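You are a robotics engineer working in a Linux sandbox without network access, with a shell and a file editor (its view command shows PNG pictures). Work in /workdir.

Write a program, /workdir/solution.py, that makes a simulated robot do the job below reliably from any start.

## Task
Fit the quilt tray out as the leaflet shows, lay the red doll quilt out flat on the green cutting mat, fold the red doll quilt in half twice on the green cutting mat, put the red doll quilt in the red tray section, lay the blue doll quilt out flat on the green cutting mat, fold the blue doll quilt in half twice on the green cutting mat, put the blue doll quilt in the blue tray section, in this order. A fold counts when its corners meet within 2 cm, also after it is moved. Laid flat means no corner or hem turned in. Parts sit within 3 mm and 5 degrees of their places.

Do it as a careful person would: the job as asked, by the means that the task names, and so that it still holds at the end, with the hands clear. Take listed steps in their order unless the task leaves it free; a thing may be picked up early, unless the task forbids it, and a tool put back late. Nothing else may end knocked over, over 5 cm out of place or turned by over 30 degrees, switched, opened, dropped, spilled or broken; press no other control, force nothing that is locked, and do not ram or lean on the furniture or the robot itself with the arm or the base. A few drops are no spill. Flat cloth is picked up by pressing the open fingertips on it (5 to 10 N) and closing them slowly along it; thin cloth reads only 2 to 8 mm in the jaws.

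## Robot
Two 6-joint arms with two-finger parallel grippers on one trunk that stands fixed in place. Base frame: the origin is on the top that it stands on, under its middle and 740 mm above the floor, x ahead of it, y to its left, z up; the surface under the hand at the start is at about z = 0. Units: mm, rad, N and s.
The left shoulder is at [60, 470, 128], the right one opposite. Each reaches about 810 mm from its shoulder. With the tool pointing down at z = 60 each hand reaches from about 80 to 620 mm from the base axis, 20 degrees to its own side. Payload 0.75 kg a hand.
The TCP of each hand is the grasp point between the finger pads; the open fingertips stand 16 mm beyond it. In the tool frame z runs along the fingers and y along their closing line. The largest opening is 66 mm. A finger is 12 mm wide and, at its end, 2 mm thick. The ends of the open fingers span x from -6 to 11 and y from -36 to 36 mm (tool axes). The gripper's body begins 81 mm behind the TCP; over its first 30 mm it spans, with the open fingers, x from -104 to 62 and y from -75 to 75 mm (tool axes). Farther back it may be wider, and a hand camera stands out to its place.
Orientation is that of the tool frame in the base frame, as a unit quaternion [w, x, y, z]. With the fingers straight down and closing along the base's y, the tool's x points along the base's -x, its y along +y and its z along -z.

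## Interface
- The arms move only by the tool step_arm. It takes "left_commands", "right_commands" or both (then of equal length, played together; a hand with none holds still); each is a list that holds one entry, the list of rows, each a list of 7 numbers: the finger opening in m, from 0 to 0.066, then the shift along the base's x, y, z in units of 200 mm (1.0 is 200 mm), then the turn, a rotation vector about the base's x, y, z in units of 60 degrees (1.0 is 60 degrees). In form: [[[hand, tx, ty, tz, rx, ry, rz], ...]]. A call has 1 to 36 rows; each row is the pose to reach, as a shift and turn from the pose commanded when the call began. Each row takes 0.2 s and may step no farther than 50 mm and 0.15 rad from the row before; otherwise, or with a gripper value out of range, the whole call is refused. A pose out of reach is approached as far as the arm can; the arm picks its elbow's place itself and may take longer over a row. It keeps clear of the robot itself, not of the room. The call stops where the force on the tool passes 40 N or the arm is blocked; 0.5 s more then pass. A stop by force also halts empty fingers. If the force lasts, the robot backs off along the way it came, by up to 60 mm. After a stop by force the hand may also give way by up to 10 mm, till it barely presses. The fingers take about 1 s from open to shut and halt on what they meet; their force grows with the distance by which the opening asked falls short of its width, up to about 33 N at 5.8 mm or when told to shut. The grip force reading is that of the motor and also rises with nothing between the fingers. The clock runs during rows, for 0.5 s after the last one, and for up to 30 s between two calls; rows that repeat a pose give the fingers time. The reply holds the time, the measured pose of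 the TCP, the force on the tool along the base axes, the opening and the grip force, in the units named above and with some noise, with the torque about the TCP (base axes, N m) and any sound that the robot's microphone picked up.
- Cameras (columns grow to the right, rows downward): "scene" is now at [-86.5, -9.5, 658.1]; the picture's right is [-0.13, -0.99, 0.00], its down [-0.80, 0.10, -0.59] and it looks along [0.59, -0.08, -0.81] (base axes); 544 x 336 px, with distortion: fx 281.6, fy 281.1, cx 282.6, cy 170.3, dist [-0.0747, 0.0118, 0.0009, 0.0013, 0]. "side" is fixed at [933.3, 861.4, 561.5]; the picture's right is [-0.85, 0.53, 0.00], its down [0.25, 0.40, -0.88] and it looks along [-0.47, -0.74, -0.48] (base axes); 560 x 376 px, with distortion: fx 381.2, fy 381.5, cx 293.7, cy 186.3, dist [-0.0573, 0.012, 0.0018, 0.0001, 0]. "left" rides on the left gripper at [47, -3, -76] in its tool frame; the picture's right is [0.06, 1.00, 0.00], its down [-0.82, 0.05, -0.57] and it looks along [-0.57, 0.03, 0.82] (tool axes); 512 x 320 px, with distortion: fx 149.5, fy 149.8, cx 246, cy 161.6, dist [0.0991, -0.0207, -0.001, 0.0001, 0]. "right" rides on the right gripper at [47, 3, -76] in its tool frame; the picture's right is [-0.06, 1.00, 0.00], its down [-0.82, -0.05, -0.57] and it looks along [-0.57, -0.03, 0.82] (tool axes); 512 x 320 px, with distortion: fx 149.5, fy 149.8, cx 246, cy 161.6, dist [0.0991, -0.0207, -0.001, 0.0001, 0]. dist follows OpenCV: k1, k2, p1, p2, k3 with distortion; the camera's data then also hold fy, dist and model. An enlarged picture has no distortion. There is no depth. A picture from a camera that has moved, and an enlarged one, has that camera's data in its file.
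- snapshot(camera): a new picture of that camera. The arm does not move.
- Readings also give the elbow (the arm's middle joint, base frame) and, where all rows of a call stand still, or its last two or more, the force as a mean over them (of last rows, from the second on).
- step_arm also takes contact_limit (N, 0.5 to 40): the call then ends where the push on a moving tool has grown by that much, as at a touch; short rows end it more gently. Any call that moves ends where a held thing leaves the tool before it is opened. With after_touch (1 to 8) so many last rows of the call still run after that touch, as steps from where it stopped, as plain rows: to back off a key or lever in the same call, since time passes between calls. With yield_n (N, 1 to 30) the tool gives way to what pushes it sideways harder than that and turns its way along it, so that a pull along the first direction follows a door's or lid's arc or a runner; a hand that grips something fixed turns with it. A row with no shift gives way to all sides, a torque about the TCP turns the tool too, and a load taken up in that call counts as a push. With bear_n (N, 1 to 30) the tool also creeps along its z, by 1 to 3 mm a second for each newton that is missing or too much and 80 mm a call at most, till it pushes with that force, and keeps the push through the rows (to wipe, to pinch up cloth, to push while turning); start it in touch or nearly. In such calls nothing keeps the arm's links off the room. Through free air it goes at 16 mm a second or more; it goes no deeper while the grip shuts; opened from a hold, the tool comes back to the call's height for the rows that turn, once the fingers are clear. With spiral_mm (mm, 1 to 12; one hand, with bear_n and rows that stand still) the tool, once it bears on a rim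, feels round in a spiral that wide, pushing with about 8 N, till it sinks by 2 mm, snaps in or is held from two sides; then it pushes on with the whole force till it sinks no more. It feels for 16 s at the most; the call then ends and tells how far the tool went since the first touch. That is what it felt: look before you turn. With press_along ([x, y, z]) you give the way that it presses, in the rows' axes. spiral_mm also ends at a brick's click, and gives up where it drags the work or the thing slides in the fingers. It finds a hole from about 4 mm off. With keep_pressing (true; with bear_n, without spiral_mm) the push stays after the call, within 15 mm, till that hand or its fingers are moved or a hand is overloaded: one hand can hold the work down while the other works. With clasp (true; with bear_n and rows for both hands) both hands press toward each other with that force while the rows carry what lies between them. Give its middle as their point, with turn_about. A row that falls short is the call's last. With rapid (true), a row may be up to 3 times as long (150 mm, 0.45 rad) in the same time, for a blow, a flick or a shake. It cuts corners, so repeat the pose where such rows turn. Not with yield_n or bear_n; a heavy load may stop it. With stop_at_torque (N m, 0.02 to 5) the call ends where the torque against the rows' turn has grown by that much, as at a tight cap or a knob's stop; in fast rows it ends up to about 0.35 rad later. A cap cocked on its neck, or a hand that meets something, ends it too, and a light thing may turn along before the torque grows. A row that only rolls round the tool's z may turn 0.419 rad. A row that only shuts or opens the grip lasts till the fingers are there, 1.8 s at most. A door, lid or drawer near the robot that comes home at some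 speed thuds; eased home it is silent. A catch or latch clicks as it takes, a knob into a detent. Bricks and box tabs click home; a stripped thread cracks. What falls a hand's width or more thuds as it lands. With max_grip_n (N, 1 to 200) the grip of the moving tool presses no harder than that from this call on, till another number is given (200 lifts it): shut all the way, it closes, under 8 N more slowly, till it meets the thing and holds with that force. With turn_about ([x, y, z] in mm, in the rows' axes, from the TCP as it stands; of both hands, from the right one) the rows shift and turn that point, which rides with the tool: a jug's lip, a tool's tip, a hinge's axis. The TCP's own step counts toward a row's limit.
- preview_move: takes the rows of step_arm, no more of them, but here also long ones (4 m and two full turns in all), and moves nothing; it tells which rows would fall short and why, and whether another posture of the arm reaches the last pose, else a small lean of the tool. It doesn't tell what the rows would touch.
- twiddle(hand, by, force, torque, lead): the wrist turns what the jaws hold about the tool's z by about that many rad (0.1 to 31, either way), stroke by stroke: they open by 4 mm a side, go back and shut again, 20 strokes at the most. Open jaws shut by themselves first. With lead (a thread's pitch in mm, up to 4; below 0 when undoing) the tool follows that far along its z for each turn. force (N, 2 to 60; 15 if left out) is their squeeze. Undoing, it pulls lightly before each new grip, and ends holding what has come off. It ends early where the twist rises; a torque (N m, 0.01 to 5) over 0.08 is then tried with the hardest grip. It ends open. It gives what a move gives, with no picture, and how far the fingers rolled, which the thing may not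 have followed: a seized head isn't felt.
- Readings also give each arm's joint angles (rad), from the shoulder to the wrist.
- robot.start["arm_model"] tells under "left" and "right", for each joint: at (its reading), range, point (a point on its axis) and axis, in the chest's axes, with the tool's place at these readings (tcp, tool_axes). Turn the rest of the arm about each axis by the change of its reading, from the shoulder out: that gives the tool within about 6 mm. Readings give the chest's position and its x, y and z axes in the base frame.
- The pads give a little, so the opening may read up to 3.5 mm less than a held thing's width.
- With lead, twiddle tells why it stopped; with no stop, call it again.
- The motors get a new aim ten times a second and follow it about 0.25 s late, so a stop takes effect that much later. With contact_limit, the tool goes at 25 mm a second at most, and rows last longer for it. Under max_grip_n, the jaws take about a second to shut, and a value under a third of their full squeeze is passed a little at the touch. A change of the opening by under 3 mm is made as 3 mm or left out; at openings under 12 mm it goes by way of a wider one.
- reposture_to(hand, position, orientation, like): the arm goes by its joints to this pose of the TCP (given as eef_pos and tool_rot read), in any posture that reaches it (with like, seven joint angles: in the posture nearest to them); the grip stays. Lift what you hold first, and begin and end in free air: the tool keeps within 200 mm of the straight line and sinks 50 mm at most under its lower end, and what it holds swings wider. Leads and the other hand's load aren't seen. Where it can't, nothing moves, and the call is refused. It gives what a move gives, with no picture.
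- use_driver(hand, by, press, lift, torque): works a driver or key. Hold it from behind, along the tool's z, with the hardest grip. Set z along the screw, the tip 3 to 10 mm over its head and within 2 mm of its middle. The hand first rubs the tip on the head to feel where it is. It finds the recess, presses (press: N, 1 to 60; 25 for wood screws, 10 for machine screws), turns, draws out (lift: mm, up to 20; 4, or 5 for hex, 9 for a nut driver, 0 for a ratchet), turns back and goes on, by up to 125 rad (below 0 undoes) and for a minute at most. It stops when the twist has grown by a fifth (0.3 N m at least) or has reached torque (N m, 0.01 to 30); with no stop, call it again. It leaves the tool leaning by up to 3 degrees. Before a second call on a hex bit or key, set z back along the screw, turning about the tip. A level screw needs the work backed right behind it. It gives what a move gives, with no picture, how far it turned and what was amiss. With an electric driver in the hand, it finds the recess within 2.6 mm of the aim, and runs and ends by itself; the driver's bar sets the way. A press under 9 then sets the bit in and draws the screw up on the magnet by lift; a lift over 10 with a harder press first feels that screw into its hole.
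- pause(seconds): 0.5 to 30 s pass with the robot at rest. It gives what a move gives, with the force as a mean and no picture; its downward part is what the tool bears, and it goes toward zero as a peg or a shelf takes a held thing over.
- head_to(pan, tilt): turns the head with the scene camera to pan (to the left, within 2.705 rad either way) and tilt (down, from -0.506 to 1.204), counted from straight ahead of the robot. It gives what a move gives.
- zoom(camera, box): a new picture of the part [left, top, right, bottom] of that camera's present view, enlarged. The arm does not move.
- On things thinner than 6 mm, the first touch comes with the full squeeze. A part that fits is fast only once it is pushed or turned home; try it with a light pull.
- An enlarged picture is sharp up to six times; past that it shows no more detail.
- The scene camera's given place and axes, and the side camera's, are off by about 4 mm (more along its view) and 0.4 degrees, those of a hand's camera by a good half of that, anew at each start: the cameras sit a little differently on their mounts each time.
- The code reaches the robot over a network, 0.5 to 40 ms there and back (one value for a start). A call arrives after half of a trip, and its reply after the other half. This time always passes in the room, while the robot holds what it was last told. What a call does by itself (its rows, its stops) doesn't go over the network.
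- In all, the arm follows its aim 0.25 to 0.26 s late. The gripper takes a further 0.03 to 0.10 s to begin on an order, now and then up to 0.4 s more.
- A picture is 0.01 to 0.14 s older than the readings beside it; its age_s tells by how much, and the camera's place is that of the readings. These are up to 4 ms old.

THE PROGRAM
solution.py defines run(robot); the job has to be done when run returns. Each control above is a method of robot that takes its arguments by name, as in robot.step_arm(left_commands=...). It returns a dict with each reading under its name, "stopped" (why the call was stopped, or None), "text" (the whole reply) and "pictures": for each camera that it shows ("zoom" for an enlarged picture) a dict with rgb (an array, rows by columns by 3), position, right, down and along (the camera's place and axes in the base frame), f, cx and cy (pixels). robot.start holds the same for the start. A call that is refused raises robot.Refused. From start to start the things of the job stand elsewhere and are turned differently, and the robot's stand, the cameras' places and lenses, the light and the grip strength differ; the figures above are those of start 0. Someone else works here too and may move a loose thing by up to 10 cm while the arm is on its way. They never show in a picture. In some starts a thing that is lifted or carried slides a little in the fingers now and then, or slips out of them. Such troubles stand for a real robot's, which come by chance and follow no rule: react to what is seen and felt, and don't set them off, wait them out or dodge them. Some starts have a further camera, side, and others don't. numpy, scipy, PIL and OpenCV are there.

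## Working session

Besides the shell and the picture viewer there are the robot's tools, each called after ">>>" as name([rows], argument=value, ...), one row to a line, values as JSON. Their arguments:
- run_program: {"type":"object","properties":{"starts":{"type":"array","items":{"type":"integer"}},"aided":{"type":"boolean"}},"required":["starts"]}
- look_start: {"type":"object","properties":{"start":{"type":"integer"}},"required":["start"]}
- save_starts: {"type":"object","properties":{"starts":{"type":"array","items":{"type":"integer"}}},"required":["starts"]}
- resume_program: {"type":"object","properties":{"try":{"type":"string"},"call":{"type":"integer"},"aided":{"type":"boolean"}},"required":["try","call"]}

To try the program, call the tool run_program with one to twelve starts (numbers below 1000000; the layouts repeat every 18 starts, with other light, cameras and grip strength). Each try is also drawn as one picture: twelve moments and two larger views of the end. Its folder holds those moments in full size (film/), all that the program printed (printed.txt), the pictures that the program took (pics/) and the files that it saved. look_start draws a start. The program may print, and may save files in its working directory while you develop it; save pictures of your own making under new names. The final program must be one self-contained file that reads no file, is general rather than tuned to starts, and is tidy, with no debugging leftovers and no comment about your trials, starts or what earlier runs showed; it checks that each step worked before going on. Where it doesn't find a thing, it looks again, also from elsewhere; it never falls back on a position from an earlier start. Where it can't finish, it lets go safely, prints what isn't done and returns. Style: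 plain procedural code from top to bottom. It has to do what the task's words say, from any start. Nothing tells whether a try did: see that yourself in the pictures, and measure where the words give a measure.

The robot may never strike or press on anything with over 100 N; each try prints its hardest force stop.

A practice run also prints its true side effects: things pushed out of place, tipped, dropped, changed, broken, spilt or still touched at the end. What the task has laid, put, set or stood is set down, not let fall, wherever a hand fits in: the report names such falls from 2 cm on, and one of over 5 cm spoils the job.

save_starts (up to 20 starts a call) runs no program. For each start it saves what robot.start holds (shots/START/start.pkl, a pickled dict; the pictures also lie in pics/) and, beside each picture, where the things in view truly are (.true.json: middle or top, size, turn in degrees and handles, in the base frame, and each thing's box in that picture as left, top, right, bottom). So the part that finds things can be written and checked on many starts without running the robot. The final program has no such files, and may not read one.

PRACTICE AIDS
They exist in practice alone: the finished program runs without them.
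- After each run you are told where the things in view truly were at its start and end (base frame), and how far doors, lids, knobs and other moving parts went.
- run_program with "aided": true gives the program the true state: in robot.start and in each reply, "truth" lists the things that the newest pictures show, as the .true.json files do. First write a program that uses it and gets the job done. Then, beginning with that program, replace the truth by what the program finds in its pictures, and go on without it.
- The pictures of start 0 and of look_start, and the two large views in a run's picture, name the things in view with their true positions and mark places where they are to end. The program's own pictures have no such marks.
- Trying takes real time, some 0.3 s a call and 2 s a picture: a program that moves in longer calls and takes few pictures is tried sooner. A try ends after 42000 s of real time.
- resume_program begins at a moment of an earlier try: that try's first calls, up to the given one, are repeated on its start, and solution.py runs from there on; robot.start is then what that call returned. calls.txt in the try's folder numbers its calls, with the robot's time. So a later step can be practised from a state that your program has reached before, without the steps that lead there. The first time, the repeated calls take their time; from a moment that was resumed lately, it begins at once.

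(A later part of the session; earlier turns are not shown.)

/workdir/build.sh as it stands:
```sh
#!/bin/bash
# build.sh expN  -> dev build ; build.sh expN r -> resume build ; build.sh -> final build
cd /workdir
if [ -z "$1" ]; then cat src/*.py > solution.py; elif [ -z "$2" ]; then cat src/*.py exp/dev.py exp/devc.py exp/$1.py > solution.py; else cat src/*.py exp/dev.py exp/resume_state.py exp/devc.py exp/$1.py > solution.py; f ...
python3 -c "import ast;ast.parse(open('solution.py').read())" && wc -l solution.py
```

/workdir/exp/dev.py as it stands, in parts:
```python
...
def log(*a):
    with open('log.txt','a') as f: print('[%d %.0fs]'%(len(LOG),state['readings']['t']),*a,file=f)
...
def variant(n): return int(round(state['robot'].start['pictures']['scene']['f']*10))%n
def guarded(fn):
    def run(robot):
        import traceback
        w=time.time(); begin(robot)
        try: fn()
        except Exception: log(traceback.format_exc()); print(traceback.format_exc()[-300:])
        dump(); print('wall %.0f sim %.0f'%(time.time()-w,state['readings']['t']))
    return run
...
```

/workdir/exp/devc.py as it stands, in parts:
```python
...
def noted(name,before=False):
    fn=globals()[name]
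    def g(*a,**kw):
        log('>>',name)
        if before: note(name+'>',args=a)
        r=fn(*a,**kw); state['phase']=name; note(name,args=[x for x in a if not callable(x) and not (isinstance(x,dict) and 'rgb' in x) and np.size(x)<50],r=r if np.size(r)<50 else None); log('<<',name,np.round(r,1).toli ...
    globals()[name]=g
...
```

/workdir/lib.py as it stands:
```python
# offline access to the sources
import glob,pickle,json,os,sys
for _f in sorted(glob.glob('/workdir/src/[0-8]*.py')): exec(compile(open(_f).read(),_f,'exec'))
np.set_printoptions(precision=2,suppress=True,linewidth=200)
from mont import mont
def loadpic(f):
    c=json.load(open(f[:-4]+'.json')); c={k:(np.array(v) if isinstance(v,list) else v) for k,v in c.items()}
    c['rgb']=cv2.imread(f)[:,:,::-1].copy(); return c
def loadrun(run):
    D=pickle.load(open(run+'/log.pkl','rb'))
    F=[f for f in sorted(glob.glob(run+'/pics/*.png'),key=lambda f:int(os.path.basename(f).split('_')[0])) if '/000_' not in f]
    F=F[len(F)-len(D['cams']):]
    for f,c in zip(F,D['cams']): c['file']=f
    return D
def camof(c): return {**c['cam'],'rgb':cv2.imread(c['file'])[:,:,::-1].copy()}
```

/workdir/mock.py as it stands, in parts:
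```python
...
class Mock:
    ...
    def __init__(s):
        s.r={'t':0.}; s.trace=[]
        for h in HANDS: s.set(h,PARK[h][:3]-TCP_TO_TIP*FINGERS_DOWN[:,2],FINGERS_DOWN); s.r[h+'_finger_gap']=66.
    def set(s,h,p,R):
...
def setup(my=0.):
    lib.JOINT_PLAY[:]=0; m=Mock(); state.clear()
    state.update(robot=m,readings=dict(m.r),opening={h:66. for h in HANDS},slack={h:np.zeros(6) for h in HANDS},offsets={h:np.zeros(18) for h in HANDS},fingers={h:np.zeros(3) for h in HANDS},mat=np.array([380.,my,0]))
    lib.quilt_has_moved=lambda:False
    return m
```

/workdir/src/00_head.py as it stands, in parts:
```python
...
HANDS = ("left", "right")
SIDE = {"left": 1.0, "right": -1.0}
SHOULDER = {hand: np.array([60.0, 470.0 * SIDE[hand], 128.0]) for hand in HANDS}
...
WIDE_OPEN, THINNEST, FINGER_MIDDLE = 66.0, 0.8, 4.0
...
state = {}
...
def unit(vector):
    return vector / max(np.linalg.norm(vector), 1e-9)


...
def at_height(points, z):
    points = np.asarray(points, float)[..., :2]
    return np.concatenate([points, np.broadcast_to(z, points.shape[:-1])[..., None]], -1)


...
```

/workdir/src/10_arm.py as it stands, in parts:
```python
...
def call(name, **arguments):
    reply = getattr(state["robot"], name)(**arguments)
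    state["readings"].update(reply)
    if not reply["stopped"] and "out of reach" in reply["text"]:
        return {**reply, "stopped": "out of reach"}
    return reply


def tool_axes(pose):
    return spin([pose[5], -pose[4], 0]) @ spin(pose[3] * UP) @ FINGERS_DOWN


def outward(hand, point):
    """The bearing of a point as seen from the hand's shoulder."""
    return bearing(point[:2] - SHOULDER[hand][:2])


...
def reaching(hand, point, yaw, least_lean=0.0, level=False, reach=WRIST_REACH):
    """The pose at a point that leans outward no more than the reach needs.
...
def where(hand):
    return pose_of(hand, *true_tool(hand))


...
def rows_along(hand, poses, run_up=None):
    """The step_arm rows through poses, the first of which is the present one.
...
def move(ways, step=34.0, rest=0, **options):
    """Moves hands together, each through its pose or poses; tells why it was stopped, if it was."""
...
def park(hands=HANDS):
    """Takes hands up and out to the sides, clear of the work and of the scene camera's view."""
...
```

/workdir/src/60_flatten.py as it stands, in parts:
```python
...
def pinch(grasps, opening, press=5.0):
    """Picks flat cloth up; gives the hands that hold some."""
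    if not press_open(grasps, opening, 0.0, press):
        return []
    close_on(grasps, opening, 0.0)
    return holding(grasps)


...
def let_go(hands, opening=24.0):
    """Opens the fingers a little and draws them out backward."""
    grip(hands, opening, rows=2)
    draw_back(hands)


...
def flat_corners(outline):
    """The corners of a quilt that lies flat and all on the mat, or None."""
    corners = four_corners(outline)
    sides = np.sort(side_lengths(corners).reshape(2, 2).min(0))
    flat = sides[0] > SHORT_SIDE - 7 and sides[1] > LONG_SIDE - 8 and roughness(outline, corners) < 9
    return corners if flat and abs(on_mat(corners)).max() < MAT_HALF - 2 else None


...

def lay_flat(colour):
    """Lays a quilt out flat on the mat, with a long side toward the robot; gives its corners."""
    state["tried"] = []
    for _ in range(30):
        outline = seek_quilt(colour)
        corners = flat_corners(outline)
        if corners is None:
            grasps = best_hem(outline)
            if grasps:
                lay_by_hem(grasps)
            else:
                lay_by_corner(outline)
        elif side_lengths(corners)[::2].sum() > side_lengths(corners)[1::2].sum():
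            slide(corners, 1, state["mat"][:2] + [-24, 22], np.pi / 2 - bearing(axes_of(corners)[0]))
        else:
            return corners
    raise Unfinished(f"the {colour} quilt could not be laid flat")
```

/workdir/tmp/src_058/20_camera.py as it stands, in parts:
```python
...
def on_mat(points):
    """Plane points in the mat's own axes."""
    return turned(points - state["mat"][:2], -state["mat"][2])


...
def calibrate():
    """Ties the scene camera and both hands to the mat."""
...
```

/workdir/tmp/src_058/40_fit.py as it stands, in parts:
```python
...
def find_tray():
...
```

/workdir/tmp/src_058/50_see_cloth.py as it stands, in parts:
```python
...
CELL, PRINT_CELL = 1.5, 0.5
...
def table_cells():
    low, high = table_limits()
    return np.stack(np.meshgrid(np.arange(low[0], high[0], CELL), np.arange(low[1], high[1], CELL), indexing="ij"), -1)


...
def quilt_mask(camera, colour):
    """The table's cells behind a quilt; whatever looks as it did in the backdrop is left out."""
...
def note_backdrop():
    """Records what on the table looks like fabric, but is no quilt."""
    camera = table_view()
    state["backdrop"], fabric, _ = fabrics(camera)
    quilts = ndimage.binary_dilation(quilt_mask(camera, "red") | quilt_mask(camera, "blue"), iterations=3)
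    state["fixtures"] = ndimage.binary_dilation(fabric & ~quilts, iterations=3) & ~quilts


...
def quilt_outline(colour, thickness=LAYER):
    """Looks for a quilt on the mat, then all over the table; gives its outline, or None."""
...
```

```bash
cd /workdir && cat > exp/k4.py <<'E'
def main():
    state['fingers']={h:np.zeros(3) for h in HANDS}
    def show(t,h): log(t,h,np.round(state['readings'][h+'_joint angles'],2).tolist(),state['readings'][h+'_eef_pos'])
    for hand,p in (('right',(505,-100,345)),('left',(505,120,345))):
        pose=reaching(hand,np.array(p,float),SIDE[hand]*-1.57,0.3,reach=580); move({hand:pose},rest=2); show('at',hand)
        for k in range(12):
            out=np.r_[unit(where(hand)[:3]-216*tool_axes(where(hand))[:,2]-SHOULDER[hand]),0,0,0]
            d=(30,45,20,35)[k%4]
            call('step_arm',**{hand+'_commands':[rows_along(hand,[where(hand)+out*s*d for s in (0,0.5,1,1)])]}); show('out',hand)
            if state['readings'][hand+'_joint angles'][3]<0.17: break
            if k%4==3: move({hand:pose})
        park([hand]); show('parked',hand)
run=guarded(main)
E
./build.sh k4
```

```text
2130 solution.py
```

>>> run_program(starts=[50], aided=true)

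```text
start 50: the program ran to its end; ended at 46 s after 34 calls; force stops 0; side effects: none; picture: runs/060_start50/film.png
truly, at the start (base frame, mm): oak quilt tray middle [379.0, -370.0, 25.0], turned -93.0 degrees; tray divider middle [290.0, -195.0, 36.0], turned 0.0 degrees; cedar block middle [420.0, -195.0, 24.0], turned 0.0 degrees; lavender block middle [480.0, -195.0, 24.0], turned 0.0 degrees; cedar block middle [540.0, -195.0, 24.0], turned 0.0 degrees; red doll quilt middle [298.0, 268.0, 20.0], its own corners [[296.0, 264.0, 3.0], [377.0, 326.0, 10.0], [418.0, 199.0, 22.0], [221.0, 178.0, 3.0]], 35% lying open; green cutting mat top [380.0, 0.0, 0.0], turned -90.0 degrees; red tray section top [275.0, -364.0, 6.0], turned -93.0 degrees; blue doll quilt middle [548.0, 261.0, 22.0], its own corners [[460.0, 265.0, 3.0], [576.0, 327.0, 3.0], [668.0, 245.0, 9.0], [546.0, 264.0, 74.0]], 28% lying open; blue tray section top [483.0, -375.0, 6.0], turned -93.0 degrees; fittings holder middle [375.0, -195.0, 10.0], turned -90.0 degrees
truly, at the end (base frame, mm): oak quilt tray middle [379.0, -370.0, 25.0], turned -93.0 degrees; tray divider middle [290.0, -195.0, 36.0], turned 0.0 degrees; cedar block middle [420.0, -195.0, 24.0], turned 0.0 degrees; lavender block middle [480.0, -195.0, 24.0], turned 0.0 degrees; cedar block middle [540.0, -195.0, 24.0], turned 0.0 degrees; red doll quilt middle [298.0, 268.0, 20.0], its own corners [[296.0, 264.0, 3.0], [377.0, 326.0, 10.0], [418.0, 199.0, 22.0], [221.0, 178.0, 3.0]], 35% lying open; green cutting mat top [380.0, 0.0, 0.0], turned -90.0 degrees; red tray section top [275.0, -364.0, 6.0], turned -93.0 degrees; blue doll quilt middle [548.0, 261.0, 22.0], its own corners [[460.0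, 265.0, 3.0], [576.0, 327.0, 3.0], [668.0, 245.0, 9.0], [546.0, 264.0, 74.0]], 28% lying open; blue tray section top [483.0, -375.0, 6.0], turned -93.0 degrees; fittings holder middle [375.0, -195.0, 10.0], turned -90.0 degrees
wall 124 sim 46
```

```bash
cd /workdir && cut -c1-200 runs/060_start50/log.txt; cat runs/060_start50/calls.txt | grep -n repost | cut -c1-250
```

```text
[1 5s]   move right (505.0 -100.0 345.0 | 90.0 31.7 26.4) err (3.6 3.8 -9.4 | 0.3 -1.3 -0.3) F [-8.9, -8.1, -8.7] gap 66.0 
[1 5s] at right [0.69, 0.39, 0.0, 0.78, 0.01, 1.28, -0.88] [500.8, -102.9, 347.8]
[2 6s] out right [0.69, 0.63, 0.0, 0.3, 0.01, 1.52, -0.88] [516.1, -90.2, 358.8]
[3 7s] out right [0.69, 0.63, 0.0, 0.29, 0.01, 1.52, -0.88] [516.5, -90.1, 362.5]
[4 8s] out right [0.69, 0.63, 0.0, 0.28, 0.01, 1.52, -0.88] [515.7, -90.6, 364.4]
[5 8s] out right [0.69, 0.63, 0.0, 0.28, 0.01, 1.52, -0.88] [515.7, -90.6, 364.4]
[6 9s]   move right (505.0 -100.0 345.0 | 90.0 31.7 26.4) err (0.8 -1.0 -5.2 | -0.3 -0.4 -0.2) F [8.4, 7.7, 5.7] gap 66.0 
[7 11s] out right [0.69, 0.59, 0.0, 0.33, 0.0, 1.49, -0.87] [513.0, -94.5, 377.2]
[8 11s] out right [0.69, 0.59, 0.0, 0.33, 0.0, 1.49, -0.87] [513.2, -94.2, 374.8]
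[9 12s] out right [0.69, 0.59, 0.0, 0.33, 0.0, 1.49, -0.87] [513.2, -94.1, 374.7]
[10 13s] out right [0.69, 0.63, 0.0, 0.26, 0.0, 1.53, -0.87] [514.1, -93.5, 374.4]
[11 14s]   move right (505.0 -100.0 345.0 | 90.0 31.7 26.4) err (-0.0 -0.1 -5.5 | 0.0 -0.6 -0.4) F [6.5, 5.2, 2.8] gap 66.0 
[12 15s] out right [0.7, 0.62, 0.0, 0.27, -0.0, 1.52, -0.88] [512.0, -93.2, 378.4]
[13 16s] out right [0.7, 0.62, 0.0, 0.26, -0.0, 1.53, -0.88] [511.8, -93.4, 380.0]
[14 16s] out right [0.7, 0.62, 0.0, 0.26, -0.0, 1.53, -0.88] [511.8, -93.3, 379.7]
[15 17s] out right [0.7, 0.62, 0.0, 0.26, -0.0, 1.53, -0.88] [511.8, -93.3, 379.5]
[16 18s]   move right (505.0 -100.0 345.0 | 90.0 31.7 26.4) err (0.2 -0.0 -6.7 | -0.1 -0.7 -0.9) F [11.0, 9.6, 6.8] gap 66.0 
[17 23s]   move right (250.0 -490.0 200.0 | 0.0 0.0 0.0) err (-5.2 -1.7 15.2 | -0.2 1.3 -1.5) F [5.2, -0.7, 3.2] gap 66.0 
[17 23s] parked right [-0.09, -0.6, 0.0, 2.1, -0.02, 1.62, -0.09] [244.4, -491.3, 231.2]
[18 28s]   move left (505.0 120.0 345.0 | -90.0 30.6 -24.1) err (3.5 -2.9 -7.7 | -0.3 -1.5 0.3) F [-9.2, 8.3, -7.4] gap 66.0 
[18 28s] at left [0.66, 0.38, 0.0, 0.78, 0.01, 1.34, -0.91] [500.9, 123.3, 350.0]
[19 29s] out left [0.66, 0.62, 0.0, 0.28, 0.02, 1.58, -0.92] [516.2, 110.9, 366.7]
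[20 30s] out left [0.66, 0.62, 0.0, 0.28, 0.02, 1.58, -0.92] [516.2, 111.0, 367.2]
[21 30s] out left [0.66, 0.62, 0.0, 0.27, 0.02, 1.58, -0.92] [516.2, 111.0, 367.2]
[22 31s] out left [0.66, 0.64, 0.0, 0.24, 0.02, 1.6, -0.91] [517.1, 111.0, 368.0]
[23 32s]   move left (505.0 120.0 345.0 | -90.0 30.6 -24.1) err (0.5 1.2 -2.1 | 0.0 0.1 0.3) F [10.7, -7.5, 7.9] gap 66.0 
[24 33s] out left [0.67, 0.6, 0.0, 0.29, -0.0, 1.57, -0.91] [514.2, 113.6, 375.2]
[25 34s] out left [0.67, 0.61, 0.0, 0.28, -0.0, 1.58, -0.91] [514.2, 113.6, 375.7]
[26 34s] out left [0.67, 0.62, 0.0, 0.24, -0.0, 1.59, -0.91] [514.9, 113.1, 376.0]
[27 35s] out left [0.67, 0.62, 0.0, 0.24, -0.0, 1.59, -0.91] [514.9, 113.1, 376.0]
[28 36s]   move left (505.0 120.0 345.0 | -90.0 30.6 -24.1) err (0.0 0.4 -1.6 | 0.0 -0.3 0.2) F [12.0, -9.7, 8.7] gap 66.0 
[29 38s] out left [0.66, 0.6, 0.0, 0.28, 0.0, 1.58, -0.91] [513.1, 114.5, 377.5]
[30 38s] out left [0.66, 0.6, 0.0, 0.28, 0.0, 1.58, -0.91] [513.1, 114.6, 377.7]
[31 39s] out left [0.66, 0.6, 0.0, 0.27, 0.0, 1.58, -0.91] [513.1, 114.6, 377.7]
[32 40s] out left [0.66, 0.6, 0.0, 0.27, 0.0, 1.58, -0.91] [513.2, 114.6, 377.7]
[33 41s]   move left (505.0 120.0 345.0 | -90.0 30.6 -24.1) err (0.7 0.3 -0.4 | 0.0 -0.2 0.2) F [11.6, -8.4, 7.8] gap 66.0 
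[34 46s]   move left (250.0 490.0 200.0 | 0.0 0.0 0.0) err (-6.8 2.8 13.5 | -0.2 1.1 1.5) F [4.9, 0.3, 2.5] gap 66.0 
[34 46s] parked left [-0.1, -0.6, 0.0, 2.1, -0.02, 1.61, -0.1] [242.9, 492.4, 229.5]
```

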